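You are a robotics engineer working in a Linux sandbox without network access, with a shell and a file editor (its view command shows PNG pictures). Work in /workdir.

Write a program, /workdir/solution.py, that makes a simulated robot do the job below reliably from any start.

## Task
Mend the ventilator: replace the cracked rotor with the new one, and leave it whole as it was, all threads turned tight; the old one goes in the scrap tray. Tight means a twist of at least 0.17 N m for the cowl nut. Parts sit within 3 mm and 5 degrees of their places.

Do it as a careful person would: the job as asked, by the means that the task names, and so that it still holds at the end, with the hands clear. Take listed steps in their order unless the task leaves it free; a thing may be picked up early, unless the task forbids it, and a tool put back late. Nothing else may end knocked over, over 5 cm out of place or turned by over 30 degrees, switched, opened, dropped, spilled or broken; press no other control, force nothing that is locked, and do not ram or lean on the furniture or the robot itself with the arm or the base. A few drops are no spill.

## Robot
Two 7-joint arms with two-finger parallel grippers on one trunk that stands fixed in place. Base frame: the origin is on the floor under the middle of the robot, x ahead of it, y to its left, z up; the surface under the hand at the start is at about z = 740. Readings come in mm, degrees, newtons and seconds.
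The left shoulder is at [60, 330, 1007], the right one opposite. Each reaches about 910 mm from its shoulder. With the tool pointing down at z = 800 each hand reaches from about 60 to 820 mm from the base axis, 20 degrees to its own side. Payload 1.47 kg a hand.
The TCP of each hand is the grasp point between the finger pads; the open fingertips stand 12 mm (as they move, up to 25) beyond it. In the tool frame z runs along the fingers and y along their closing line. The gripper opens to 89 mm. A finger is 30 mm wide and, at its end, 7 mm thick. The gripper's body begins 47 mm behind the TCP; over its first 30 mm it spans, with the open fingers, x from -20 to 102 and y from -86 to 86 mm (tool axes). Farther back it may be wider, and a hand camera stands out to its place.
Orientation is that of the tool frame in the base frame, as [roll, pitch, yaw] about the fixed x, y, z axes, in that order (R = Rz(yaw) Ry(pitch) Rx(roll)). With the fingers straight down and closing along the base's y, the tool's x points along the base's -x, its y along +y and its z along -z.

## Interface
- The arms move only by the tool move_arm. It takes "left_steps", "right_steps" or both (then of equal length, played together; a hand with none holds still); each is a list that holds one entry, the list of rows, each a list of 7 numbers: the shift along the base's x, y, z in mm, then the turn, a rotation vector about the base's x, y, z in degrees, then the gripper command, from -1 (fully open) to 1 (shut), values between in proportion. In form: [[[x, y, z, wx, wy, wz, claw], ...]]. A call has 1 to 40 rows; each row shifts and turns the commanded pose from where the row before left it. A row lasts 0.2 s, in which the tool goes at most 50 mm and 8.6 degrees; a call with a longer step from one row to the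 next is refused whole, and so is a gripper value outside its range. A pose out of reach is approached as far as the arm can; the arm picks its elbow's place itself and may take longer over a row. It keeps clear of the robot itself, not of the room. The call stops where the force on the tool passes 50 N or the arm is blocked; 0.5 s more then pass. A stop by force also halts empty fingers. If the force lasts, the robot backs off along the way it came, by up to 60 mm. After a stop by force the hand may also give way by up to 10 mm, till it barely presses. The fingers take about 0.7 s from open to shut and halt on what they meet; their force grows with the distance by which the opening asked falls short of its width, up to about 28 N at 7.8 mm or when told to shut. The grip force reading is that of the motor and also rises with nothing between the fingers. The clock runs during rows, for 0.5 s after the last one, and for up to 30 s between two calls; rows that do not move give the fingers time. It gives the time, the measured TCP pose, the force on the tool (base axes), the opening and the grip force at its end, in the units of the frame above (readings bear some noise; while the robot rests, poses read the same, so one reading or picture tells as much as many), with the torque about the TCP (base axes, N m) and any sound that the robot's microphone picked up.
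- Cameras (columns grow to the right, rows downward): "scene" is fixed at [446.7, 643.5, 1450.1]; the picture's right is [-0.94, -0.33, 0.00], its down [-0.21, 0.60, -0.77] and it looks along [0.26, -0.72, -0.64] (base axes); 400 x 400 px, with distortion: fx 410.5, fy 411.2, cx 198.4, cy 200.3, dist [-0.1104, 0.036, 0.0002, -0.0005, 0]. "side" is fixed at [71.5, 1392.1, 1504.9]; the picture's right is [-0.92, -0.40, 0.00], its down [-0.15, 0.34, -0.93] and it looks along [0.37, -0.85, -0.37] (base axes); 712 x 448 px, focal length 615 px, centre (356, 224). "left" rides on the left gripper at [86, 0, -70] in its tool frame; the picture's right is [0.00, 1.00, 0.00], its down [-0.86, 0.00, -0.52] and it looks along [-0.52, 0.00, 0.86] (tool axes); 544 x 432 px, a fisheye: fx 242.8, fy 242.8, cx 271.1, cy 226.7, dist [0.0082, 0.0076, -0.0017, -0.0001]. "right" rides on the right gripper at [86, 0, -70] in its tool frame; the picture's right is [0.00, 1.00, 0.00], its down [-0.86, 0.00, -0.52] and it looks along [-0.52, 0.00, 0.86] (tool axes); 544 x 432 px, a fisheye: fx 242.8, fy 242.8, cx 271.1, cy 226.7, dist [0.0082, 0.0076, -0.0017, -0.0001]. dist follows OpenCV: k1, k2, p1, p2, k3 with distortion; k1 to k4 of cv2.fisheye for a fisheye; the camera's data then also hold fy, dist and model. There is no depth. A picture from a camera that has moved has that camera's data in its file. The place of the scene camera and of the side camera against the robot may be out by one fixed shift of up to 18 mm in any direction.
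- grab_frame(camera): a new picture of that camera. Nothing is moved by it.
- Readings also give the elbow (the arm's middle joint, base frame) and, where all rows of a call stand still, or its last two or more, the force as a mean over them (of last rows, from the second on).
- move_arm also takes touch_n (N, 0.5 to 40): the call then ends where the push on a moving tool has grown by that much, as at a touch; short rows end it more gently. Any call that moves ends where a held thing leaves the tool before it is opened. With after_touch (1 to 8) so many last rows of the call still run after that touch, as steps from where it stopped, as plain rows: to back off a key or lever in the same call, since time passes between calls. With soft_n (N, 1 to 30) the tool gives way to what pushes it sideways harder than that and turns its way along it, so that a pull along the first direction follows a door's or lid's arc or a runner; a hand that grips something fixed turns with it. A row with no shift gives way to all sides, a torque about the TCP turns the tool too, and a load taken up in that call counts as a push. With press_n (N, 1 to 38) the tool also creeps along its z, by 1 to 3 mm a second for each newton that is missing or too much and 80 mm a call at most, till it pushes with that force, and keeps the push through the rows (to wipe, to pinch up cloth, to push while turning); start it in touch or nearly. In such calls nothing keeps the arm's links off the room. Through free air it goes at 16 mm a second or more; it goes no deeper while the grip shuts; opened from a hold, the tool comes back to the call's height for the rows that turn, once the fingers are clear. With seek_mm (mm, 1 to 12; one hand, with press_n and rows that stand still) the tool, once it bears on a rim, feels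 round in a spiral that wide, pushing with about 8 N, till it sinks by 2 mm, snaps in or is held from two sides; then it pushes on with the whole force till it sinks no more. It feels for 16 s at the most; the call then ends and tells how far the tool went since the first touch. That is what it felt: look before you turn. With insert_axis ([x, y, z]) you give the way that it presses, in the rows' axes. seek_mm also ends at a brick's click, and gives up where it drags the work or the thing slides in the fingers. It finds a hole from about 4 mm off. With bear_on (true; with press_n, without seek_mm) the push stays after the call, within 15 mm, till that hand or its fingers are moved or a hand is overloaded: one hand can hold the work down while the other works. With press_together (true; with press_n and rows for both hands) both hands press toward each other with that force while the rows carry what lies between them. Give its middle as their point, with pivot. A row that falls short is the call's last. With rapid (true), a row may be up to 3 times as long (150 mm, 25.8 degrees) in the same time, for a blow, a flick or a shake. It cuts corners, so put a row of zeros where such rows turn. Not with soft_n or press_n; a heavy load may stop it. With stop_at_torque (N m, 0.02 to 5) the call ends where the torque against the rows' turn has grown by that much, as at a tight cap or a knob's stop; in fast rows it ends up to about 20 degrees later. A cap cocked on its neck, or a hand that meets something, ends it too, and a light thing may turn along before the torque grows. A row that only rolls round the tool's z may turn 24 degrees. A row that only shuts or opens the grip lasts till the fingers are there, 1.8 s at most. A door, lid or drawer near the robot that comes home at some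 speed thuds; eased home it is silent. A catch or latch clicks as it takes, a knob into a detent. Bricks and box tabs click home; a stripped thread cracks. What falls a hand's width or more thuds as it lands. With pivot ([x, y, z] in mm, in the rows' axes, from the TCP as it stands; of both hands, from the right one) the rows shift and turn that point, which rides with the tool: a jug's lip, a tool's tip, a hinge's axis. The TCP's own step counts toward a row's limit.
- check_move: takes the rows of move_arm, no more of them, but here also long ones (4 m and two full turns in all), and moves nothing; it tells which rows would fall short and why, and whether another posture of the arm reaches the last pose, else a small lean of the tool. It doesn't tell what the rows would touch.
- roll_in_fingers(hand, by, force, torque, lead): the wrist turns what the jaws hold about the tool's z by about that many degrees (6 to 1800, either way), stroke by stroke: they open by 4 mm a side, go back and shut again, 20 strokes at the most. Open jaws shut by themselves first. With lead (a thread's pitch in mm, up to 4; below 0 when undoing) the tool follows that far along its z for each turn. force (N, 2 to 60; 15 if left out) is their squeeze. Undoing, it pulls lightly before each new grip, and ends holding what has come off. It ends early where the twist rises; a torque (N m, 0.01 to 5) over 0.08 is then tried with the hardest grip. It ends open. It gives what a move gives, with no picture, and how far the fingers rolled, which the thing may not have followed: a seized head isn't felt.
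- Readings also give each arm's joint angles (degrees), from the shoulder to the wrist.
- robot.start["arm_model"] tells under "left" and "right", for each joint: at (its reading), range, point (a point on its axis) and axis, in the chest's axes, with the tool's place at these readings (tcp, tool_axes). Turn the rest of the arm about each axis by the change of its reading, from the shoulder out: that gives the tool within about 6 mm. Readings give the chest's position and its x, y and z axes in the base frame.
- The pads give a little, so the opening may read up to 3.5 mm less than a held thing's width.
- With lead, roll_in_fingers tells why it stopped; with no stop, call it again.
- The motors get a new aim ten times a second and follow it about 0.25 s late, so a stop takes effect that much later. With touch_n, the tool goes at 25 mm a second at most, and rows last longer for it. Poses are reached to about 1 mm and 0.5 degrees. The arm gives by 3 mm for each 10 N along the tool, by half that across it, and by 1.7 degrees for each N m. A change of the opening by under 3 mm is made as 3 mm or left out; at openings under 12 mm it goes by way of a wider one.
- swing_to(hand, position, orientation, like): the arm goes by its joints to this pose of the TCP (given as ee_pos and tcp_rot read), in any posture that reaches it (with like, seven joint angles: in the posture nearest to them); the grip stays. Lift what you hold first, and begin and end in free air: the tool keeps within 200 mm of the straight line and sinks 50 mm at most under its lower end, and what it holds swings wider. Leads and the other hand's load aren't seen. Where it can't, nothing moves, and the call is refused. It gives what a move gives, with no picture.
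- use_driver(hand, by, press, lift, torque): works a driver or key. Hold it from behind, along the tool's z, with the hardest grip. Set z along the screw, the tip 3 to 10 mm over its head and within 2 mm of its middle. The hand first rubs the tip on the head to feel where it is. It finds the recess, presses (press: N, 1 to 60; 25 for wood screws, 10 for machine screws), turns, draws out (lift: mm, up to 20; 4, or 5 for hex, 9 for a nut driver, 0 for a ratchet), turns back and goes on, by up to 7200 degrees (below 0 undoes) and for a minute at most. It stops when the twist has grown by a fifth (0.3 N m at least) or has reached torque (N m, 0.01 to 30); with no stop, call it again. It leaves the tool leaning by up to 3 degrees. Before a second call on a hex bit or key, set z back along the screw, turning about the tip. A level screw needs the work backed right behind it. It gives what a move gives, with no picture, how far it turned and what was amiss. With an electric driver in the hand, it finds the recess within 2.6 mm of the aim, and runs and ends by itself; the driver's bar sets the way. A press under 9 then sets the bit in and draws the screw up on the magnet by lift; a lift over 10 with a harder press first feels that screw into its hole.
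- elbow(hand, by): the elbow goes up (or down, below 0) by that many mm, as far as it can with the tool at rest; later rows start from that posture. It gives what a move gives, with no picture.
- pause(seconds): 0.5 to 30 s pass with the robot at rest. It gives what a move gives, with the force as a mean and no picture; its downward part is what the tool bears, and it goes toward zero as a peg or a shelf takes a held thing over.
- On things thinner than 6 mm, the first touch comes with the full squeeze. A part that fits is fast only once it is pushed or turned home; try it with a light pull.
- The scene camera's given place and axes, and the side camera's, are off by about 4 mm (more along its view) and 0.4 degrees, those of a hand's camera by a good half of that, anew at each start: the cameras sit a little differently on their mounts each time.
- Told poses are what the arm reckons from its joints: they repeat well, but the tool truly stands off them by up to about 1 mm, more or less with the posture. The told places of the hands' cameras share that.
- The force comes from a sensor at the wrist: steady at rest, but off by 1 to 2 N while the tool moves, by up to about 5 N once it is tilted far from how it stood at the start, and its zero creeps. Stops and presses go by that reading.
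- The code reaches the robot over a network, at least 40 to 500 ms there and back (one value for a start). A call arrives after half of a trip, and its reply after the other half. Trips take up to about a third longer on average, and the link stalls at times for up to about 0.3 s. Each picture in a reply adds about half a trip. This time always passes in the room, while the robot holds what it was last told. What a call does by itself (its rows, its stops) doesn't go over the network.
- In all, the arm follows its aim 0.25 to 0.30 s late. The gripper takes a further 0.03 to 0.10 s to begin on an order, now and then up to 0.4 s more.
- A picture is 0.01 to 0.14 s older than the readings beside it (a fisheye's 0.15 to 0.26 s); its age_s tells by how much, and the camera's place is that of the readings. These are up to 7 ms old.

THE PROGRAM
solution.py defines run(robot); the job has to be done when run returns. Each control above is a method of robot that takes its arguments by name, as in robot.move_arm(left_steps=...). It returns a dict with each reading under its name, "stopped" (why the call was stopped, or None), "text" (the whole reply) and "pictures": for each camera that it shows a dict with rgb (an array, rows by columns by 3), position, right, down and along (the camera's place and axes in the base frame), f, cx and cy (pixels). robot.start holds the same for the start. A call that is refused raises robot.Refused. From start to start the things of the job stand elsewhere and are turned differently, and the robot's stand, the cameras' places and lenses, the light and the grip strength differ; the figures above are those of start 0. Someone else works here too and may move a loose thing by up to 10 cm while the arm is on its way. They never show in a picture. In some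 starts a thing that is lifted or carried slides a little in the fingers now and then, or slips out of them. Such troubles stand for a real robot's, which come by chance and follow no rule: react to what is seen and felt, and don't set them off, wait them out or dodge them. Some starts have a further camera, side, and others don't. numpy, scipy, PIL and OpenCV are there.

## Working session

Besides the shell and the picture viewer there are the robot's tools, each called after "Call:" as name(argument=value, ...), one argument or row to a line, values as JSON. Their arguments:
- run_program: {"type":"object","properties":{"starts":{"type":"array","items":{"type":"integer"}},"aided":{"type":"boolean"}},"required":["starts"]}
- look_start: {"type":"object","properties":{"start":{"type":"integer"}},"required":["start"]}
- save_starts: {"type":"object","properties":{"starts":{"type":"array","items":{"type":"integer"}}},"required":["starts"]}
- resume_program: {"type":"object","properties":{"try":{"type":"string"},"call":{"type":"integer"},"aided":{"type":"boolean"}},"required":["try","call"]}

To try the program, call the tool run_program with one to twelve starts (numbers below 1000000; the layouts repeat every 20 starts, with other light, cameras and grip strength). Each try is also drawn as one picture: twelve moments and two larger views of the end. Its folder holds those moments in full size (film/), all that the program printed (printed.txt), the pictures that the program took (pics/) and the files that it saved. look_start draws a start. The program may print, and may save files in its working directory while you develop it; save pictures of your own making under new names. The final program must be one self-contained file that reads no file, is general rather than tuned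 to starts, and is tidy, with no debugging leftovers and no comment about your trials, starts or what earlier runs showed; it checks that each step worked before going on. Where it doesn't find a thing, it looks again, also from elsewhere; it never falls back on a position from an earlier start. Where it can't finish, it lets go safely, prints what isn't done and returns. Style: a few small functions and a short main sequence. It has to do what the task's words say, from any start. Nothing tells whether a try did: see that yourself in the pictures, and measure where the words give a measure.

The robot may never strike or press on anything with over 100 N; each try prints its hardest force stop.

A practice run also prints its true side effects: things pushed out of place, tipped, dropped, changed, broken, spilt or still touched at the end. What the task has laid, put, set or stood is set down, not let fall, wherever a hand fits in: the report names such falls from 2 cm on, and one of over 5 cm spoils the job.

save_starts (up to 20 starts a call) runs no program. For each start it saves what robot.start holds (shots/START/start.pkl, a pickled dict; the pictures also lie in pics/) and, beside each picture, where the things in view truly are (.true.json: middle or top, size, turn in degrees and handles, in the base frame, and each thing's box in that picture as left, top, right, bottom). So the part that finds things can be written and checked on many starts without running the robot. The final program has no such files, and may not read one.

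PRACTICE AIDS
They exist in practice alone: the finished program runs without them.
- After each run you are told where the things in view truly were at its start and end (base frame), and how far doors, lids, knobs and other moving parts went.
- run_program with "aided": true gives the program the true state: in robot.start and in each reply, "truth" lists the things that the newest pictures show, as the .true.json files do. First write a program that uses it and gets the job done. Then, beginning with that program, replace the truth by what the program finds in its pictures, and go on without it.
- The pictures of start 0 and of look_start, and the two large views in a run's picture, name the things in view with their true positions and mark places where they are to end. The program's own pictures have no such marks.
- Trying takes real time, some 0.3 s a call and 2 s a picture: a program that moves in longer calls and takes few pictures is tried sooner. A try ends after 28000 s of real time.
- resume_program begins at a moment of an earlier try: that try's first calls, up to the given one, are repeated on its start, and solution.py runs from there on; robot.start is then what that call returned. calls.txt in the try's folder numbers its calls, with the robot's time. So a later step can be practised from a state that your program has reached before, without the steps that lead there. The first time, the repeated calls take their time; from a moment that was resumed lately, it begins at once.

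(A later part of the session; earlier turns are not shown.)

View /workdir/runs/051_start330/film.png

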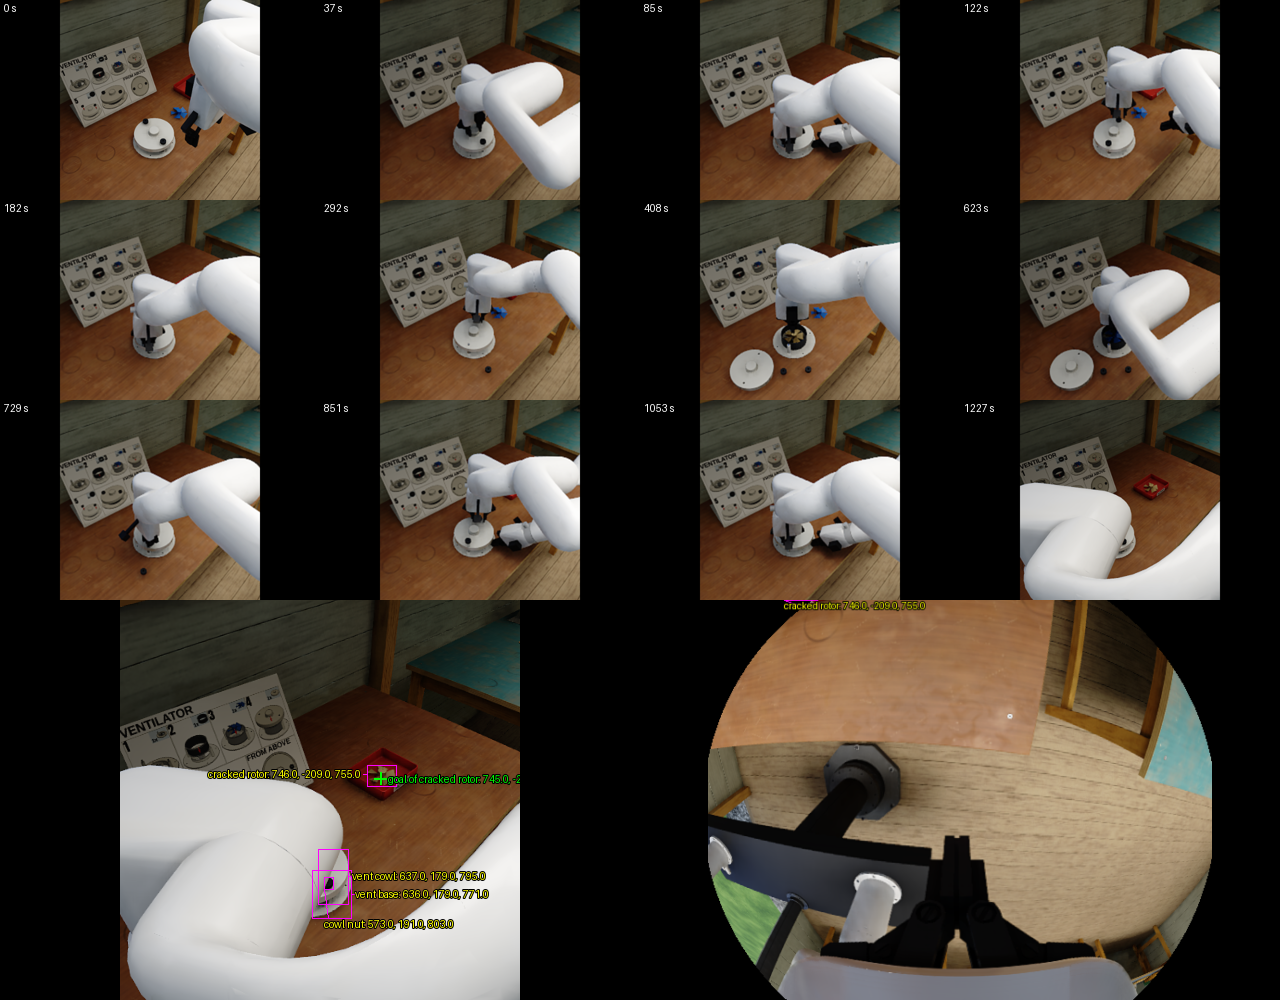

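```bash
cd /workdir && ls runs/051_start330 && cat tw.py && head -c 1500 runs/051_start330/calls.txt && for r in runs/051_*; do echo $r; cat $r/printed.txt; done
```

```text
calls.txt
film
film.png
pics
printed.txt
solution.py
import pickle,sys,numpy as np
for run in sys.argv[1:]:
    C={c[0]:c for c in pickle.load(open(f'runs/{run}/calls.pkl','rb'))}
    def ny(n,p):
        T=C[n][3]['truth']; b=[t for t in T if t['name']=='vent base'][0]
        return [t['yaw']-b['yaw'] for t in T if t['name']=='cowl nut'][p]
    G=[]
    for l in open(f'runs/{run}/log.txt'):
        if 'roll -280 True' in l: G.append([int(l.split()[0]),[]])
        if 'roll -2 ' in l: G[-1][1].append((int(l.split()[0]),float(l.split('twist')[1].split()[0])))
    out=[]
    for n0,tw in G:
        r=C[n0][3]; N=[t for t in r['truth'] if t['name']=='cowl nut']
        p=int(np.argmin([np.linalg.norm(np.array(t['centre'])-r['left_ee_pos']) for t in N]))
        w=lambda a:int((a+180)%360-180)
        out.append(' '.join('%d'%(100*t) for n,t in tw)+f" ({w(ny(n0,p)-ny(n0-1,p))},{w(ny(tw[-1][0],p)-ny(n0,p))},{w(ny(max(C)-4,p)-ny(tw[-1][0],p))})")
    print(run[-3:],'g%.0f'%r['left_gripper_force'],' | '.join(out))
1 2.9 s move_arm
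2 5.9 s swing_to
3 7.1 s move_arm
4 9.4 s move_arm
5 12.7 s swing_to
6 13.9 s move_arm
7 17.2 s move_arm
8 17.5 s grab_frame
9 19.9 s move_arm
10 20.2 s grab_frame
11 20.6 s grab_frame
12 22.2 s move_arm
13 22.6 s grab_frame
14 25.5 s move_arm
15 27.7 s move_arm
16 29.4 s move_arm
17 30.9 s move_arm
18 32.5 s move_arm
19 33.5 s move_arm
20 34.5 s move_arm
21 35.5 s move_arm
22 37.5 s move_arm
23 40.5 s move_arm
24 41.9 s move_arm
25 43.2 s move_arm
26 45.2 s move_arm
27 45.6 s grab_frame
28 46.1 s grab_frame
29 48.5 s move_arm
30 48.7 s grab_frame
31 51.1 s move_arm
32 51.4 s grab_frame
33 51.9 s grab_frame
34 55.6 s swing_to
35 59.0 s move_arm
36 61.6 s move_arm
37 63.4 s move_arm
38 65.7 s move_arm
39 67.1 s move_arm
40 69.3 s move_arm
41 69.6 s grab_frame
42 70.1 s grab_frame
43 70.6 s grab_frame
44 72.6 s move_arm
45 74.8 s move_arm
46 75.8 s move_arm
47 77.7 s move_arm
48 79.3 s move_arm
49 84.7 s move_arm
50 86.1 s move_arm
51 87.6 s move_arm
52 90.2 s move_arm
53 92.2 s move_arm
54 92.4 s grab_frame
55 92.8 s grab_frame
56 94.9 s move_arm
57 97.1 s move_arm
58 98.1 s move_arm
59 99.1 s move_arm
60 100.7 s move_arm
61 102.4 s move_arm
62 107.8 s move_arm
63 109.2 s move_arm
64 110.5 s move_arm
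65 112.7 s move_arm
66 114.1 s move_arm
67 115.3 s move_arm
68 116.7 s move_arm
69 119.5 s move_arm
70 121.7 s move_arm
71 128.3 s move_arm
72 133.4 s swing_to
73 135.4 s move_arm
74 138.0 s move_arm
75 140.2 s move_arm
76 140.5 s grab_frame
77 140.9 s grab_frame
runs/051_start301
runs/051_start320
runs/051_start321
runs/051_start322
runs/051_start323
runs/051_start324
runs/051_start325
Trying to press the new rotor on: the fingers missed the new rotor
runs/051_start326
runs/051_start327
runs/051_start328
runs/051_start329
runs/051_start330
```

Call:
run_program(
  starts=[331,332,333,334,335,336,337,338,339,4716,52803,730412],
  aided=false,
)

```text
start 331: the program ran to its end; ended at 1365 s after 602 calls; force stops 0; side effects: none; picture: runs/052_start331/film.png
truly, at the start (base frame, mm): vent base middle [442.0, 226.0, 771.0], turned -103.0 degrees; fly screen middle [442.0, 226.0, 768.0], turned -103.0 degrees; vent cowl middle [442.0, 226.0, 795.0], turned -103.0 degrees; rotor middle [614.0, 121.0, 751.0], turned -78.0 degrees; cowl nut middle [456.0, 289.0, 803.0], turned -103.0 degrees; cowl nut middle [428.0, 164.0, 803.0], turned -103.0 degrees; scrap top [595.0, -60.0, 744.0], turned -90.0 degrees; scrap tray middle [595.0, -60.0, 757.0], turned -90.0 degrees
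truly, at the end (base frame, mm): vent base middle [443.0, 226.0, 771.0], turned -102.0 degrees; fly screen middle [443.0, 225.0, 768.0], turned -103.0 degrees; vent cowl middle [443.0, 226.0, 795.0], turned -103.0 degrees; rotor middle [444.0, 227.0, 777.0], turned -126.0 degrees; cowl nut middle [457.0, 289.0, 803.0], turned -120.0 degrees; cowl nut middle [429.0, 164.0, 803.0], turned -134.0 degrees; cracked rotor middle [595.0, -60.0, 755.0], turned -49.0 degrees; scrap top [595.0, -60.0, 744.0], turned -90.0 degrees

start 332: the program ran to its end; ended at 1250 s after 668 calls; force stops 0; side effects: none; picture: runs/052_start332/film.png
truly, at the start (base frame, mm): vent base middle [707.0, 34.0, 771.0], turned -78.0 degrees; fly screen middle [707.0, 34.0, 768.0], turned -78.0 degrees; vent cowl middle [707.0, 34.0, 795.0], turned -78.0 degrees; rotor middle [559.0, -185.0, 751.0], turned 135.0 degrees; cowl nut middle [693.0, 97.0, 803.0], turned -78.0 degrees; cowl nut middle [720.0, -28.0, 803.0], turned -78.0 degrees; scrap top [712.0, -179.0, 744.0], turned -94.0 degrees; scrap tray middle [712.0, -179.0, 757.0], turned -94.0 degrees
truly, at the end (base frame, mm): vent base middle [707.0, 35.0, 771.0], turned -78.0 degrees; fly screen middle [708.0, 34.0, 768.0], turned -78.0 degrees; vent cowl middle [707.0, 34.0, 795.0], turned -78.0 degrees; rotor middle [708.0, 34.0, 777.0], turned 139.0 degrees; cowl nut middle [694.0, 97.0, 803.0], turned -66.0 degrees; cowl nut middle [721.0, -28.0, 803.0], turned -100.0 degrees; cracked rotor middle [712.0, -178.0, 755.0], turned -66.0 degrees; scrap top [712.0, -179.0, 744.0], turned -94.0 degrees
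Trying to press the new rotor on: the fingers missed the new rotor

start 333: the program ran to its end; ended at 1091 s after 625 calls; force stops 0; side effects: none; picture: runs/052_start333/film.png
truly, at the start (base frame, mm): vent base middle [552.0, 177.0, 771.0], turned -128.0 degrees; fly screen middle [552.0, 177.0, 768.0], turned -128.0 degrees; vent cowl middle [552.0, 177.0, 795.0], turned -128.0 degrees; rotor middle [430.0, -100.0, 751.0], turned -104.0 degrees; cowl nut middle [591.0, 228.0, 803.0], turned -128.0 degrees; cowl nut middle [512.0, 127.0, 803.0], turned -128.0 degrees; scrap top [595.0, -110.0, 744.0], turned -90.0 degrees; scrap tray middle [595.0, -110.0, 757.0], turned -90.0 degrees
truly, at the end (base frame, mm): vent base middle [551.0, 176.0, 771.0], turned -128.0 degrees; fly screen middle [552.0, 176.0, 768.0], turned -128.0 degrees; vent cowl middle [552.0, 177.0, 795.0], turned -128.0 degrees; rotor middle [552.0, 177.0, 777.0], turned -137.0 degrees; cowl nut middle [591.0, 227.0, 803.0], turned -110.0 degrees; cowl nut middle [512.0, 126.0, 803.0], turned -144.0 degrees; cracked rotor middle [595.0, -110.0, 755.0], turned -64.0 degrees; scrap top [595.0, -110.0, 744.0], turned -90.0 degrees

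start 334: the program ran to its end; ended at 1110 s after 633 calls; force stops 0; side effects: none; picture: runs/052_start334/film.png
truly, at the start (base frame, mm): vent base middle [578.0, 146.0, 771.0], turned -30.0 degrees; fly screen middle [578.0, 146.0, 768.0], turned -30.0 degrees; vent cowl middle [578.0, 146.0, 795.0], turned -30.0 degrees; rotor middle [437.0, -138.0, 751.0], turned -127.0 degrees; cowl nut middle [523.0, 178.0, 803.0], turned -30.0 degrees; cowl nut middle [633.0, 114.0, 803.0], turned -30.0 degrees; scrap top [595.0, -260.0, 744.0], turned -90.0 degrees; scrap tray middle [595.0, -260.0, 757.0], turned -90.0 degrees
truly, at the end (base frame, mm): vent base middle [578.0, 144.0, 771.0], turned -31.0 degrees; fly screen middle [580.0, 144.0, 768.0], turned -31.0 degrees; vent cowl middle [578.0, 145.0, 795.0], turned -31.0 degrees; rotor middle [577.0, 145.0, 777.0], turned -67.0 degrees; cowl nut middle [633.0, 111.0, 803.0], turned 103.0 degrees; cowl nut middle [523.0, 177.0, 803.0], turned -33.0 degrees; cracked rotor middle [597.0, -260.0, 755.0], turned -56.0 degrees; scrap top [595.0, -260.0, 744.0], turned -90.0 degrees; scrap tray middle [595.0, -260.0, 757.0], turned -90.0 degrees
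Trying to screw the nuts on tight: the nut does not take the thread

start 335: the program ran to its end; ended at 1270 s after 633 calls; force stops 0; side effects: none; picture: runs/052_start335/film.png
truly, at the start (base frame, mm): vent base middle [558.0, 234.0, 771.0], turned -97.0 degrees; fly screen middle [558.0, 234.0, 768.0], turned -97.0 degrees; vent cowl middle [558.0, 234.0, 795.0], turned -97.0 degrees; rotor middle [739.0, 77.0, 751.0], turned 110.0 degrees; cowl nut middle [566.0, 298.0, 803.0], turned -97.0 degrees; cowl nut middle [550.0, 171.0, 803.0], turned -97.0 degrees; scrap top [658.0, -116.0, 744.0], turned 36.0 degrees; scrap tray middle [658.0, -116.0, 757.0], turned 36.0 degrees
truly, at the end (base frame, mm): vent base middle [559.0, 235.0, 771.0], turned -97.0 degrees; fly screen middle [559.0, 236.0, 768.0], turned -97.0 degrees; vent cowl middle [558.0, 235.0, 795.0], turned -97.0 degrees; rotor middle [559.0, 234.0, 777.0], turned 87.0 degrees; cowl nut middle [566.0, 299.0, 803.0], turned -117.0 degrees; cowl nut middle [551.0, 172.0, 803.0], turned -118.0 degrees; cracked rotor middle [661.0, -116.0, 755.0], turned -56.0 degrees; scrap top [658.0, -116.0, 744.0], turned 36.0 degrees

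start 336: the program ran to its end; ended at 1173 s after 589 calls; force stops 0; side effects: none; picture: runs/052_start336/film.png
truly, at the start (base frame, mm): vent base middle [526.0, 158.0, 771.0], turned -60.0 degrees; fly screen middle [526.0, 158.0, 768.0], turned -60.0 degrees; vent cowl middle [526.0, 158.0, 795.0], turned -60.0 degrees; rotor middle [414.0, -102.0, 751.0], turned -147.0 degrees; cowl nut middle [494.0, 214.0, 803.0], turned -60.0 degrees; cowl nut middle [559.0, 103.0, 803.0], turned -60.0 degrees; scrap top [565.0, -95.0, 744.0], turned -93.0 degrees; scrap tray middle [565.0, -95.0, 757.0], turned -93.0 degrees; vent leaflet middle [903.0, 302.0, 873.0], turned -81.0 degrees
truly, at the end (base frame, mm): vent base middle [526.0, 158.0, 771.0], turned -59.0 degrees; fly screen middle [525.0, 158.0, 768.0], turned -60.0 degrees; vent cowl middle [526.0, 158.0, 795.0], turned -59.0 degrees; rotor middle [527.0, 159.0, 777.0], turned -126.0 degrees; cowl nut middle [493.0, 213.0, 803.0], turned -63.0 degrees; cowl nut middle [559.0, 103.0, 803.0], turned -82.0 degrees; cracked rotor middle [565.0, -95.0, 755.0], turned -53.0 degrees; scrap top [566.0, -95.0, 744.0], turned -93.0 degrees
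Trying to press the new rotor on: the fingers missed the new rotor

start 337: the program ran to its end; ended at 1195 s after 629 calls; force stops 0; side effects: none; picture: runs/052_start337/film.png
truly, at the start (base frame, mm): vent base middle [581.0, 165.0, 771.0], turned -71.0 degrees; fly screen middle [581.0, 165.0, 768.0], turned -71.0 degrees; vent cowl middle [581.0, 165.0, 795.0], turned -71.0 degrees; rotor middle [544.0, -44.0, 751.0], turned -38.0 degrees; cowl nut middle [560.0, 226.0, 803.0], turned -71.0 degrees; cowl nut middle [602.0, 105.0, 803.0], turned -71.0 degrees; scrap top [546.0, -208.0, 744.0], turned -156.0 degrees; scrap tray middle [546.0, -208.0, 757.0], turned -156.0 degrees
truly, at the end (base frame, mm): vent base middle [582.0, 166.0, 771.0], turned -71.0 degrees; fly screen middle [582.0, 166.0, 768.0], turned -71.0 degrees; vent cowl middle [581.0, 165.0, 795.0], turned -70.0 degrees; rotor middle [581.0, 166.0, 777.0], turned -32.0 degrees; cowl nut middle [561.0, 226.0, 803.0], turned -58.0 degrees; cowl nut middle [603.0, 105.0, 803.0], turned -86.0 degrees; cracked rotor middle [581.0, -177.0, 759.0], turned 111.0 degrees; scrap top [546.0, -209.0, 744.0], turned -156.0 degrees; scrap tray middle [546.0, -209.0, 757.0], turned -156.0 degrees
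Trying to put the cracked rotor in the scrap tray: the cracked rotor slipped out of the fingers

start 338: the program ran to its end; ended at 1256 s after 615 calls; force stops 0; side effects: none; picture: runs/052_start338/film.png
truly, at the start (base frame, mm): vent base middle [578.0, 43.0, 771.0], turned -85.0 degrees; fly screen middle [578.0, 43.0, 768.0], turned -85.0 degrees; vent cowl middle [578.0, 43.0, 795.0], turned -85.0 degrees; rotor middle [468.0, -165.0, 751.0], turned -85.0 degrees; cowl nut middle [572.0, 106.0, 803.0], turned -85.0 degrees; cowl nut middle [584.0, -21.0, 803.0], turned -85.0 degrees; scrap top [595.0, -260.0, 744.0], turned -90.0 degrees; scrap tray middle [595.0, -260.0, 757.0], turned -90.0 degrees; vent leaflet middle [830.0, 196.0, 873.0], turned -87.0 degrees
truly, at the end (base frame, mm): vent base middle [577.0, 43.0, 771.0], turned -85.0 degrees; fly screen middle [579.0, 42.0, 768.0], turned -88.0 degrees; vent cowl middle [578.0, 42.0, 795.0], turned -85.0 degrees; rotor middle [577.0, 44.0, 777.0], turned -83.0 degrees; cowl nut middle [572.0, 106.0, 803.0], turned -75.0 degrees; cowl nut middle [583.0, -21.0, 803.0], turned -98.0 degrees; cracked rotor middle [595.0, -259.0, 755.0], turned -64.0 degrees; scrap top [595.0, -260.0, 744.0], turned -90.0 degrees; scrap tray middle [595.0, -260.0, 757.0], turned -90.0 degrees

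start 339: the program ran to its end; ended at 1057 s after 603 calls; force stops 0; side effects: none; picture: runs/052_start339/film.png
truly, at the start (base frame, mm): vent base middle [689.0, 155.0, 771.0], turned -125.0 degrees; fly screen middle [689.0, 155.0, 768.0], turned -125.0 degrees; vent cowl middle [689.0, 155.0, 795.0], turned -125.0 degrees; rotor middle [522.0, -58.0, 751.0], turned -105.0 degrees; cowl nut middle [726.0, 208.0, 803.0], turned -125.0 degrees; cowl nut middle [652.0, 103.0, 803.0], turned -125.0 degrees; scrap top [695.0, -260.0, 744.0], turned -90.0 degrees; scrap tray middle [695.0, -260.0, 757.0], turned -90.0 degrees
truly, at the end (base frame, mm): vent base middle [689.0, 156.0, 771.0], turned -125.0 degrees; fly screen middle [688.0, 156.0, 768.0], turned -125.0 degrees; vent cowl middle [689.0, 155.0, 795.0], turned -126.0 degrees; rotor middle [690.0, 156.0, 777.0], turned -141.0 degrees; cowl nut middle [726.0, 208.0, 803.0], turned -115.0 degrees; cowl nut middle [652.0, 103.0, 803.0], turned -136.0 degrees; cracked rotor middle [696.0, -259.0, 755.0], turned -64.0 degrees; scrap top [695.0, -260.0, 744.0], turned -90.0 degrees; scrap tray middle [695.0, -260.0, 757.0], turned -90.0 degrees

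start 4716: the program ran to its end; ended at 1107 s after 598 calls; force stops 0; side effects: none; picture: runs/052_start4716/film.png
truly, at the start (base frame, mm): vent base middle [526.0, 158.0, 771.0], turned -60.0 degrees; fly screen middle [526.0, 158.0, 768.0], turned -60.0 degrees; vent cowl middle [526.0, 158.0, 795.0], turned -60.0 degrees; rotor middle [414.0, -102.0, 751.0], turned -147.0 degrees; cowl nut middle [494.0, 214.0, 803.0], turned -60.0 degrees; cowl nut middle [559.0, 103.0, 803.0], turned -60.0 degrees; scrap top [565.0, -95.0, 744.0], turned -93.0 degrees; scrap tray middle [565.0, -95.0, 757.0], turned -93.0 degrees
truly, at the end (base frame, mm): vent base middle [527.0, 158.0, 771.0], turned -60.0 degrees; fly screen middle [526.0, 159.0, 768.0], turned -61.0 degrees; vent cowl middle [527.0, 159.0, 795.0], turned -60.0 degrees; rotor middle [527.0, 159.0, 777.0], turned -119.0 degrees; cowl nut middle [495.0, 214.0, 803.0], turned -68.0 degrees; cowl nut middle [558.0, 103.0, 803.0], turned -79.0 degrees; cracked rotor middle [565.0, -96.0, 755.0], turned -57.0 degrees; scrap top [565.0, -95.0, 744.0], turned -93.0 degrees

start 52803: the program ran to its end; ended at 1214 s after 631 calls; force stops 0; side effects: none; picture: runs/052_start52803/film.png
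truly, at the start (base frame, mm): vent base middle [460.0, 295.0, 771.0], turned -84.0 degrees; fly screen middle [460.0, 295.0, 768.0], turned -84.0 degrees; vent cowl middle [460.0, 295.0, 795.0], turned -84.0 degrees; rotor middle [431.0, 62.0, 751.0], turned -22.0 degrees; cowl nut middle [454.0, 358.0, 803.0], turned -84.0 degrees; cowl nut middle [467.0, 231.0, 803.0], turned -84.0 degrees; scrap top [607.0, 13.0, 744.0], turned 32.0 degrees; scrap tray middle [607.0, 13.0, 757.0], turned 32.0 degrees; vent leaflet middle [846.0, 158.0, 873.0], turned -84.0 degrees
truly, at the end (base frame, mm): vent base middle [461.0, 296.0, 771.0], turned -84.0 degrees; fly screen middle [461.0, 296.0, 768.0], turned -85.0 degrees; vent cowl middle [461.0, 295.0, 795.0], turned -84.0 degrees; rotor middle [460.0, 297.0, 777.0], turned -31.0 degrees; cowl nut middle [454.0, 360.0, 803.0], turned -110.0 degrees; cowl nut middle [468.0, 233.0, 803.0], turned 11.0 degrees; cracked rotor middle [608.0, 14.0, 755.0], turned -44.0 degrees; scrap top [607.0, 13.0, 744.0], turned 32.0 degrees
Trying to screw the nuts on tight: the nut does not take the thread

start 730412: the program ran to its end; ended at 1189 s after 657 calls; force stops 0; side effects: none; picture: runs/052_start730412/film.png
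truly, at the start (base frame, mm): vent base middle [707.0, 34.0, 771.0], turned -78.0 degrees; fly screen middle [707.0, 34.0, 768.0], turned -78.0 degrees; vent cowl middle [707.0, 34.0, 795.0], turned -78.0 degrees; rotor middle [559.0, -185.0, 751.0], turned 135.0 degrees; cowl nut middle [693.0, 97.0, 803.0], turned -78.0 degrees; cowl nut middle [720.0, -28.0, 803.0], turned -78.0 degrees; scrap top [712.0, -179.0, 744.0], turned -94.0 degrees; scrap tray middle [712.0, -179.0, 757.0], turned -94.0 degrees
truly, at the end (base frame, mm): vent base middle [708.0, 34.0, 771.0], turned -78.0 degrees; fly screen middle [708.0, 33.0, 768.0], turned -80.0 degrees; vent cowl middle [708.0, 34.0, 795.0], turned -77.0 degrees; rotor middle [709.0, 34.0, 777.0], turned 139.0 degrees; cowl nut middle [694.0, 97.0, 803.0], turned -61.0 degrees; cowl nut middle [722.0, -28.0, 803.0], turned -92.0 degrees; cracked rotor middle [713.0, -177.0, 755.0], turned -68.0 degrees; scrap top [712.0, -179.0, 744.0], turned -94.0 degrees
```

```bash
cd /workdir && cp main.py dev/main_v9.py && ls runs/052_start337/pics | tr '\n' ' ' | head -c 3000; echo; cat pl.py; cat dev/tail.py; cat cl.py; cat tr.py
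```

```text
000_left.json 000_left.png 000_right.json 000_right.png 000_scene.json 000_scene.png 000_side.json 000_side.png 010_left.json 010_left.png 013_left.json 013_left.png 014_left.json 014_left.png 031_left.json 031_left.png 033_left.json 033_left.png 035_left.json 035_left.png 038_left.json 038_left.png 039_left.json 039_left.png 049_right.json 049_right.png 050_left.json 050_left.png 051_left.json 051_left.png 066_left.json 066_left.png 067_left.json 067_left.png 094_left.json 094_left.png 095_left.json 095_left.png 154_left.json 154_left.png 157_left.json 157_left.png 216_left.json 216_left.png 217_left.json 217_left.png 219_left.json 219_left.png 221_left.json 221_left.png 222_left.json 222_left.png 238_left.json 238_left.png 240_left.json 240_left.png 242_left.json 242_left.png 245_left.json 245_left.png 246_left.json 246_left.png 287_left.json 287_left.png 288_left.json 288_left.png 290_left.json 290_left.png 292_left.json 292_left.png 293_left.json 293_left.png 298_right.json 298_right.png 300_right.json 300_right.png 303_right.json 303_right.png 315_left.json 315_left.png 317_left.json 317_left.png 318_left.json 318_left.png 324_right.json 324_right.png 326_right.json 326_right.png 331_left.json 331_left.png 333_left.json 333_left.png 334_left.json 334_left.png 336_left.json 336_left.png 358_left.json 358_left.png 359_left.json 359_left.png 360_left.json 360_left.png 387_left.json 387_left.png 389_left.json 389_left.png 390_left.json 390_left.png 392_left.json 392_left.png 414_left.json 414_left.png 416_left.json 416_left.png 424_left.json 424_left.png 426_left.json 426_left.png 427_left.json 427_left.png 429_left.json 429_left.png 448_left.json 448_left.png 449_left.json 449_left.png 451_left.json 451_left.png 479_left.json 479_left.png 480_left.json 480_left.png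 488_right.json 488_right.png 489_left.json 489_left.png 490_left.json 490_left.png 552_left.json 552_left.png 553_left.json 553_left.png 618_left.json 618_left.png 619_left.json 619_left.png 652_left.json 652_left.png 655_left.json 655_left.png 656_left.json 656_left.png 678_left.json 678_left.png 679_left.json 679_left.png 680_left.json 680_left.png 681_left.json 681_left.png 683_left.json 683_left.png 685_left.json 685_left.png 686_left.json 686_left.png 
"""load the pictures of an unaided run"""
import glob,json,numpy as np
from PIL import Image
import main as M
def pics(run,cam='left'):
    white=None
    for f in sorted(glob.glob(f'runs/{run}/pics/*_{cam}.*'),key=lambda f:int(f.split('/')[-1].split('_')[0])):
        if f.endswith('json') or f.split('/')[-1].startswith('000'): continue
        p=json.load(open(f.rsplit('.',1)[0]+'.json')); rgb=np.array(Image.open(f).convert('RGB')); p['position']=np.array(p['position'])
        if p['position'][2]>1150 or white is None: white=M.palest_colour(rgb)
        p['rgb']=np.float32(rgb/white); yield f,p

# ================= development only
import pickle as _pk, traceback as _tb
np.set_printoptions(suppress=True,precision=2,linewidth=250)
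_log=open('log.txt','w'); _S={'truth':{},'n':0,'clock':0}
def _p(*a): print(_S['n'],'%.0f'%_S['clock'],*a,file=_log,flush=True)
def _tr(r): return '; '.join(f"{t['name'].replace('vent ','').replace('cowl n','n')} {[int(x) for x in t.get('centre',[])]} y{t['yaw']:.0f}"+(f" t{t['tilt']}" if t.get('tilt') else '') for t in r.get('truth',[]) if t['name'] not in ('scrap','vent leaflet'))
class _Robot:
    def __init__(s,r): s.r=r; s.start=r.start; s.Refused=r.Refused; s.calls=[]
    def __getattr__(s,k):
        def f(**kw):
            _S['n']+=1
            r=getattr(s.r,k)(**kw); _S['clock']=r.get('clock',_S['clock']); _S['last']=r
            s.calls.append((_S['n'],k,kw,{a:b for a,b in r.items() if a!='pictures'}))
            if k=='grab_frame': _pk.dump(r,open('g%04d.pkl'%_S['n'],'wb')); _pk.dump(s.calls,open('calls.pkl','wb'))
            ex=[l for l in r['text'].split('\n') if 'heard' in l or 'reach' in l]
            if ex or (r['stopped'] and 'asked' not in r['stopped']): _p('   !!',ex,r['stopped'] or '',_tr(r) if r['stopped'] else '')
            return r
        return f
def _wrap(owner,name,show):
    g=globals() if owner is None else None
    f=g[name] if g else getattr(owner,name)
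    def w(*a,**k):
        out=f(*a,**k); show(out,*a,**k); return out
    if g: g[name]=w
    else: setattr(owner,name,w)
_wrap(Arm,'lower',lambda o,s,z,**k:_p('  lower',s.name,s.place))
_wrap(Arm,'is_fast',lambda o,s:_p('  fast',o,'%.1f'%s.push,s.place))
_wrap(Arm,'take',lambda o,s,p,f:_p('  take',p.name,f,s.point))
_wrap(Arm,'roll',lambda o,s,a,*r,**k:s.opening==0 and s.read('gripper_width')>5 and _p('  roll %.0f'%a,o,'yaw %.0f push %.1f twist %.2f'%(s.yaw,s.push,s.twist),s.place))
_wrap(Bench,'locate',lambda o,s,a,p,*r,**k:_p('  locate',p.name,o[0],'%.2f'%o[1].likeness(p).max()))
_wrap(Bench,'search',lambda o,s,p,*r,**k:_p('  search',p.name,o,'%.2f'%s.plan.likeness(p).max()))
_wrap(Bench,'look_at_vent',lambda o,s,**k:_p('  vent',s.vent,'%.1f'%s.stud_line,s.topmost.name,s.nuts,_tr(_S['last'])))
_wrap(Bench,'free_spot',lambda o,s,p,*r,**k:_p('  spot',p.name,o))
_wrap(Bench,'hold_down',lambda o,s,*r,**k:_p('  hold %.0f'%s.approach,s.helper.place,s.helper.read('wrist_force'),s.helper.read('joint angles').round()))
def attempt(robot, bench, title, step, *arguments):
    bench.viewpoint=0
    for _ in range(6):
        try:
            _p('==',title)
            bench.make_safe()
            bench.survey(); bench.look_at_vent()
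            step(bench, *arguments)
            return True
        except (Trouble, robot.Refused) as trouble:
            print(_S["n"],f"{title}: {str(trouble)[:80]}".replace("the new rotor","new").replace("the cracked rotor","old").replace(" in the housing","")); _p('TROUBLE',trouble,[f'{f.name}:{f.lineno}' for f in _tb.extract_tb(trouble.__traceback__) if f.name!='w'],_tr(_S['last']))
            bench.viewpoint += isinstance(trouble, Unseen)
    return False
_run=run
def run(robot):
    r=_Robot(robot)
    try: _run(r)
    finally: _pk.dump(r.calls,open('calls.pkl','wb'))
import pickle,sys,numpy as np
np.set_printoptions(suppress=True,precision=1,linewidth=250)
C=pickle.load(open(f'runs/{sys.argv[1]}/calls.pkl','rb'))
for n,k,kw,r in C:
    if int(sys.argv[2])<=n<=int(sys.argv[3]) and k!='grab_frame':
        s=kw.get('hand') or ('left' if 'left_steps' in kw else 'right')
        rows=np.array(kw.get(s+'_steps',[[[0]*7]])[0])
        f=lambda v,p=0:'['+' '.join(f'{x:.{p}f}' for x in v)+']'
        print(n,'%.0f'%r['clock'],s[0],k[:2],len(rows),f(rows[:,:6].sum(0)),'p',f(r[s+'_ee_pos'],1),'F',f(r[s+'_wrist_force'],1),'w%.0f'%r[s+'_gripper_width'],'q',f(r[s+'_joint angles']),'e',f(r[s+'_elbow']),(r['stopped'] or '')[26:int(sys.argv[4]) if len(sys.argv)>4 else 60])
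import pickle,sys,numpy as np
C=pickle.load(open(f'runs/{sys.argv[1]}/calls.pkl','rb'))
f=lambda v,p=0:'['+' '.join(f'{x:.{p}f}' for x in v)+']'
for n,k,kw,r in C:
    if int(sys.argv[2])<=n<=int(sys.argv[3]):
        print(n,*[t['name'].split()[-1]+f(t['centre'])+'y%.0f'%t['yaw']+('t%d'%t['tilt'] if t.get('tilt') else '') for t in r['truth'] if 'centre' in t and any(a in t['name'] for a in sys.argv[4:])])
```

View /workdir/runs/052_start337/film.png

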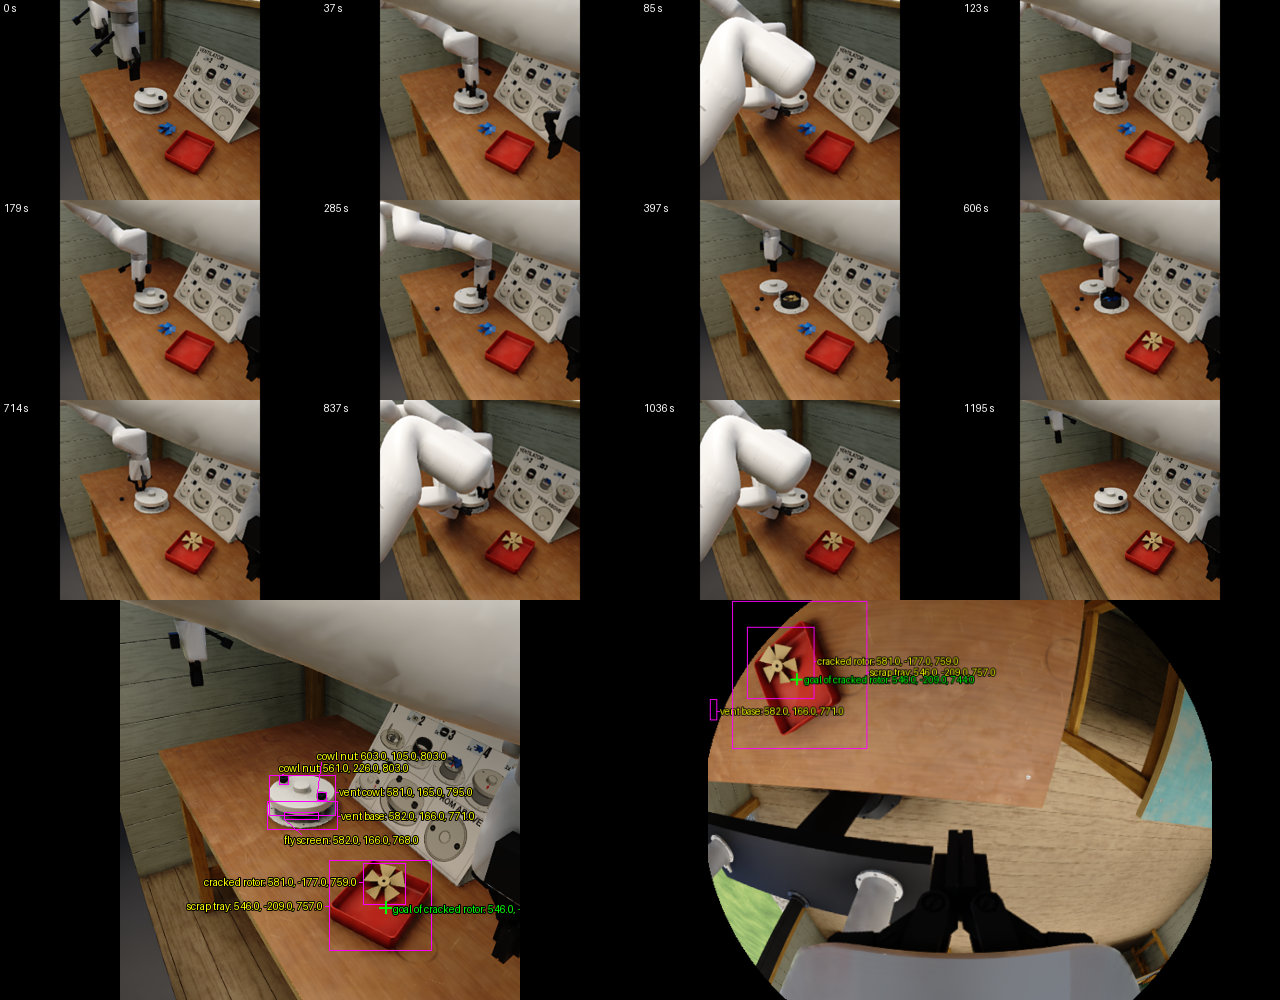

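View /workdir/runs/052_start337/pics/326_right.png

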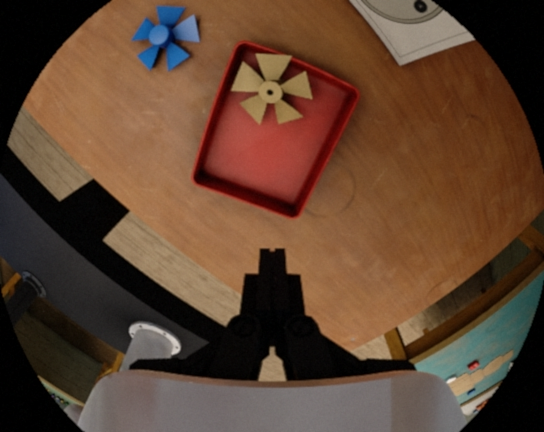

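```bash
cd /workdir && cat main.py dev/tail.py > solution.py && grep -l "does not take" runs/*/printed.txt runs/*/log.txt 2>/dev/null
```

```text
runs/027_start141/printed.txt
runs/027_start146/printed.txt
runs/036_start240/printed.txt
runs/052_start334/printed.txt
runs/052_start52803/printed.txt
runs/027_start141/log.txt
runs/027_start146/log.txt
runs/036_start240/log.txt
```

Call:
run_program(
  starts=[334,52803],
  aided=true,
)

```text
start 334: the program ran to its end; ended at 1074 s after 605 calls; force stops 0; side effects: none; picture: runs/053_start334/film.png
truly, at the start (base frame, mm): vent base middle [578.0, 146.0, 771.0], turned -30.0 degrees; fly screen middle [578.0, 146.0, 768.0], turned -30.0 degrees; vent cowl middle [578.0, 146.0, 795.0], turned -30.0 degrees; rotor middle [437.0, -138.0, 751.0], turned -127.0 degrees; cowl nut middle [523.0, 178.0, 803.0], turned -30.0 degrees; cowl nut middle [633.0, 114.0, 803.0], turned -30.0 degrees; scrap top [595.0, -260.0, 744.0], turned -90.0 degrees; scrap tray middle [595.0, -260.0, 757.0], turned -90.0 degrees
truly, at the end (base frame, mm): vent base middle [577.0, 145.0, 771.0], turned -31.0 degrees; fly screen middle [578.0, 145.0, 768.0], turned -31.0 degrees; vent cowl middle [578.0, 145.0, 795.0], turned -31.0 degrees; rotor middle [577.0, 146.0, 777.0], turned -66.0 degrees; cowl nut middle [522.0, 178.0, 803.0], turned -16.0 degrees; cowl nut middle [632.0, 112.0, 803.0], turned -43.0 degrees; cracked rotor middle [597.0, -260.0, 755.0], turned -60.0 degrees; scrap top [595.0, -260.0, 744.0], turned -90.0 degrees; scrap tray middle [595.0, -260.0, 757.0], turned -90.0 degrees

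start 52803: the program ran to its end; ended at 1144 s after 594 calls; force stops 0; side effects: none; picture: runs/053_start52803/film.png
truly, at the start (base frame, mm): vent base middle [460.0, 295.0, 771.0], turned -84.0 degrees; fly screen middle [460.0, 295.0, 768.0], turned -84.0 degrees; vent cowl middle [460.0, 295.0, 795.0], turned -84.0 degrees; rotor middle [431.0, 62.0, 751.0], turned -22.0 degrees; cowl nut middle [454.0, 358.0, 803.0], turned -84.0 degrees; cowl nut middle [467.0, 231.0, 803.0], turned -84.0 degrees; scrap top [607.0, 13.0, 744.0], turned 32.0 degrees; scrap tray middle [607.0, 13.0, 757.0], turned 32.0 degrees; vent leaflet middle [846.0, 158.0, 873.0], turned -84.0 degrees
truly, at the end (base frame, mm): vent base middle [461.0, 295.0, 771.0], turned -84.0 degrees; fly screen middle [461.0, 294.0, 768.0], turned -86.0 degrees; vent cowl middle [461.0, 294.0, 795.0], turned -84.0 degrees; rotor middle [460.0, 295.0, 777.0], turned -31.0 degrees; cowl nut middle [453.0, 358.0, 803.0], turned -98.0 degrees; cowl nut middle [468.0, 231.0, 803.0], turned -126.0 degrees; cracked rotor middle [606.0, 14.0, 755.0], turned -45.0 degrees; scrap top [607.0, 13.0, 744.0], turned 32.0 degrees
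```

```bash
cd /workdir && for r in 052_start334 052_start52803; do echo $r; awk '$1>350 && $1<520 && ($4!="move_arm")' runs/$r/calls.txt | awk '{printf "%s:%s:%s ", $1,$2,substr($4,1,2)}'; echo; ls runs/$r/pics | grep png | tail -45 | tr '\n' ' '; echo; done; grep -n -B40 -A25 "does not take" runs/036_start240/log.txt | cut -c1-260
```

```text
052_start334
352:592.2:gr 354:593.8:gr 361:605.4:gr 363:607.6:gr 364:607.8:gr 366:610.0:gr 390:649.4:gr 392:651.6:gr 393:651.8:gr 395:654.0:gr 413:685.9:gr 414:686.0:gr 416:688.0:gr 438:727.6:gr 439:727.8:gr 440:731.6:sw 448:745.4:gr 449:745.5:gr 450:745.7:gr 506:879.8:gr 507:880.0:gr 
291_right.png 306_right.png 311_left.png 313_left.png 314_left.png 317_left.png 343_left.png 344_left.png 345_left.png 370_left.png 373_left.png 374_left.png 376_left.png 398_left.png 400_left.png 407_left.png 409_left.png 410_left.png 412_left.png 437_left.png 439_left.png 441_left.png 443_left.png 461_left.png 462_left.png 465_left.png 488_left.png 489_left.png 498_right.png 499_left.png 500_left.png 559_left.png 560_left.png 620_left.png 621_left.png 651_left.png 653_left.png 654_left.png 679_left.png 680_left.png 681_left.png 682_left.png 685_left.png 687_left.png 688_left.png 
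052_start52803
351:650.4:gr 353:653.5:gr 354:653.9:gr 356:656.4:gr 378:697.6:gr 379:698.0:gr 381:700.2:gr 405:744.4:gr 407:747.5:gr 408:747.9:gr 410:750.2:gr 433:791.4:gr 434:791.8:gr 435:796.2:sw 443:812.9:gr 444:813.2:gr 445:813.7:gr 504:960.4:gr 505:960.7:gr 
292_right.png 297_left.png 299_left.png 300_left.png 302_left.png 329_left.png 330_left.png 331_left.png 358_left.png 360_left.png 361_left.png 364_left.png 366_left.png 388_left.png 390_left.png 397_left.png 399_left.png 400_left.png 402_left.png 425_left.png 426_left.png 429_left.png 454_left.png 456_left.png 457_left.png 459_left.png 483_left.png 484_left.png 493_right.png 494_left.png 495_left.png 558_left.png 559_left.png 622_left.png 623_left.png 654_left.png 656_left.png 657_left.png 678_left.png 679_left.png 680_left.png 681_left.png 683_left.png 685_left.png 686_left.png 
119-418 698   search cowl nut [562.5 177.5] 0.78
120-420 700   locate cowl nut [562.44 177.29] 0.99
121-425 709   take cowl nut [561.81 177.02 740.  ] [-0.35 -0.   27.2 ]
122-428 714   roll 140 False yaw 247 push 0.1 twist 0.01 [603.09 102.17 830.5 ]
123-434 723   lower left [602.93 101.8  801.8 ]
124-436 730   roll -180 False yaw 67 push 3.0 twist 0.04 [601.96 102.25 801.5 ]
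125-437 731   fast True -2.9 [602.49 102.83 802.  ]
126-443 737   locate cowl [625.03  43.28] 0.84
127-443 737   vent [625.03  43.28] 111.0 cowl [1] base [626, 43, 771] y-69; fly screen [624, 43, 768] y-69; cowl [626, 44, 795] y-69; rotor [625, 43, 777] y34; nut [493, 118, 747] y172; nut [603, 103, 809] y119; cracked rotor [747, -210, 755] y-63; scrap tray 
128-443 737   search cowl nut [492.5 117.5] 0.77
129-445 740   locate cowl nut [492.06 117.76] 0.98
130-449 748   take cowl nut [492.32 117.82 740.  ] [-0.57 -0.   27.4 ]
131-452 753   roll 140 False yaw 239 push 0.0 twist -0.02 [647.8  -18.09 829.7 ]
132-456 761   lower left [648.24 -16.86 802.  ]
133-458 767   roll -180 False yaw 60 push -0.5 twist 0.00 [647.71 -14.96 799.8 ]
134-461 771   fast False -0.7 [649.43 -15.74 803.5 ]
135-462 773   roll 180 False yaw 240 push -0.8 twist 0.00 [648.32 -15.77 803.7 ]
136-469 782   lower left [649.41 -16.3  798.6 ]
137-471 788   roll -180 False yaw 60 push -1.0 twist -0.01 [649.84 -14.89 796.1 ]
138-474 792   fast False -0.9 [650.74 -15.39 799.3 ]
139-475 794   roll 179 False yaw 239 push -0.8 twist 0.00 [650.22 -15.94 800.  ]
140-479 800   lower left [646.55 -17.   794.2 ]
141-481 809   roll -180 False yaw 59 push 3.7 twist 0.03 [647.98 -15.27 794.3 ]
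142-484 813   fast False -0.8 [648.63 -17.31 798.51]
143-485 815   roll 180 False yaw 240 push 1.3 twist 0.01 [648.07 -16.94 799.9 ]
144-491 824   lower left [648.92 -15.02 794.3 ]
145-493 832   roll -180 False yaw 59 push 4.8 twist 0.02 [647.25 -16.38 794.3 ]
146-496 836   fast False -0.6 [650.5  -14.91 799.2 ]
147-497 838   roll 180 False yaw 239 push -0.7 twist -0.01 [649.96 -15.96 800.  ]
148-505 848   lower left [647.06 -18.46 794.3 ]
149-507 858   roll -180 False yaw 59 push 3.6 twist 0.04 [649.27 -16.28 794.2 ]
150-510 862   fast False -0.7 [649.11 -18.41 798.2 ]
151-511 864   roll 180 False yaw 239 push 0.0 twist -0.01 [648.46 -18.83 799.  ]
152-515 870   lower left [647.05 -15.02 794.1 ]
153-517 879   roll -180 False yaw 60 push 5.7 twist 0.04 [646.67 -13.94 794.5 ]
154-520 883   fast False -0.7 [649.98 -14.11 799.81]
155-521 885   roll 180 False yaw 240 push -0.8 twist 0.00 [648.5  -16.15 800.31]
156-526 891   lower left [648.87 -17.97 799.9 ]
157-528 897   roll -180 False yaw 60 push -1.0 twist -0.01 [648.87 -17.06 796.2 ]
158-531 901   fast False -0.7 [650.03 -17.64 800.9 ]
159:531 901 TROUBLE the nut does not take the thread ['attempt:1075', 'fit_nuts:978', 'start_thread:759'] base [638, 56, 771] y-82; fly screen [640, 56, 768] y-80; cowl [639, 56, 795] y-82; rotor [637, 55, 777] y21; nut [649, -19, 813] y135; nut [629, 119, 809
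160-531 901 == screw the nuts on tight
161-531 901   spot cowl nut [500.  122.5]
162-537 913   lower left [499.95 122.31 738.1 ]
163-547 924   locate cowl [638.09  55.24] 0.84
164-547 924   vent [638.09  55.24] 98.1 cowl [1] base [638, 56, 771] y-82; fly screen [640, 56, 768] y-80; cowl [639, 56, 795] y-82; rotor [637, 55, 777] y21; nut [498, 120, 747] y135; nut [629, 119, 809] y106; cracked rotor [747, -210, 755] y-63; scrap tray [
165-547 924   search cowl nut [497.5 120. ] 0.78
166-549 926   locate cowl nut [498.34 120.44] 0.99
167-553 932   take cowl nut [498.25 120.42 740.  ] [ 0.04 -0.   27.9 ]
168-556 938   roll 140 False yaw 240 push 0.0 twist 0.00 [647.45  -7.88 830.3 ]
169-563 947   lower left [647.11  -8.02 801.  ]
170-565 956   roll -180 False yaw 60 push 2.9 twist 0.03 [646.73  -7.87 800.1 ]
171-566 957   fast True -3.6 [647.69  -7.64 800.6 ]
172-572 964   locate cowl [637.81  53.66] 0.78
173-572 964   vent [637.81  53.66] 95.6 cowl [1, -1] base [639, 53, 771] y-84; fly screen [639, 55, 768] y-84; cowl [639, 54, 795] y-85; rotor [638, 53, 777] y18; nut [645, -10, 809] y93; nut [632, 117, 809] y104; cracked rotor [747, -210, 755] y-63; scrap tra
174-578 977   lower right [556.74  26.9  746.07]
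175-580 980   hold 18 [556.84  26.94 745.86] [-2.  -1.2 15.8] [   4.   38.   35.  119. -135.   36. -137.]
176-583 980   locate cowl [637.77  53.74] 0.75
177-583 980   vent [637.77  53.74] 95.6 cowl [1, -1] base [639, 53, 771] y-84; fly screen [639, 55, 768] y-84; cowl [639, 54, 795] y-85; rotor [638, 53, 777] y18; nut [645, -10, 809] y93; nut [632, 117, 809] y104; scrap tray [745, -210, 757] y-90
178-588 996   roll -280 False yaw 20 push 0.0 twist -0.02 [642.98 -10.44 798.4 ]
179-594 1011   roll -280 False yaw 20 push 0.0 twist -0.01 [644.4   -9.84 798.8 ]
180-598 1025   roll -280 False yaw 20 push 0.1 twist 0.02 [643.83 -10.17 798.3 ]
181-603 1040   roll -280 False yaw 20 push -0.2 twist -0.02 [643.78 -10.37 799.1 ]
182-607 1054   roll -280 False yaw 20 push -0.2 twist -0.02 [643.32 -10.36 798.2 ]
183-611 1068   roll -280 False yaw 20 push -0.2 twist -0.03 [643.91 -10.22 797.1 ]
184-616 1082   roll -280 False yaw 20 push -0.1 twist 0.01 [643.17 -10.45 798.1 ]
```

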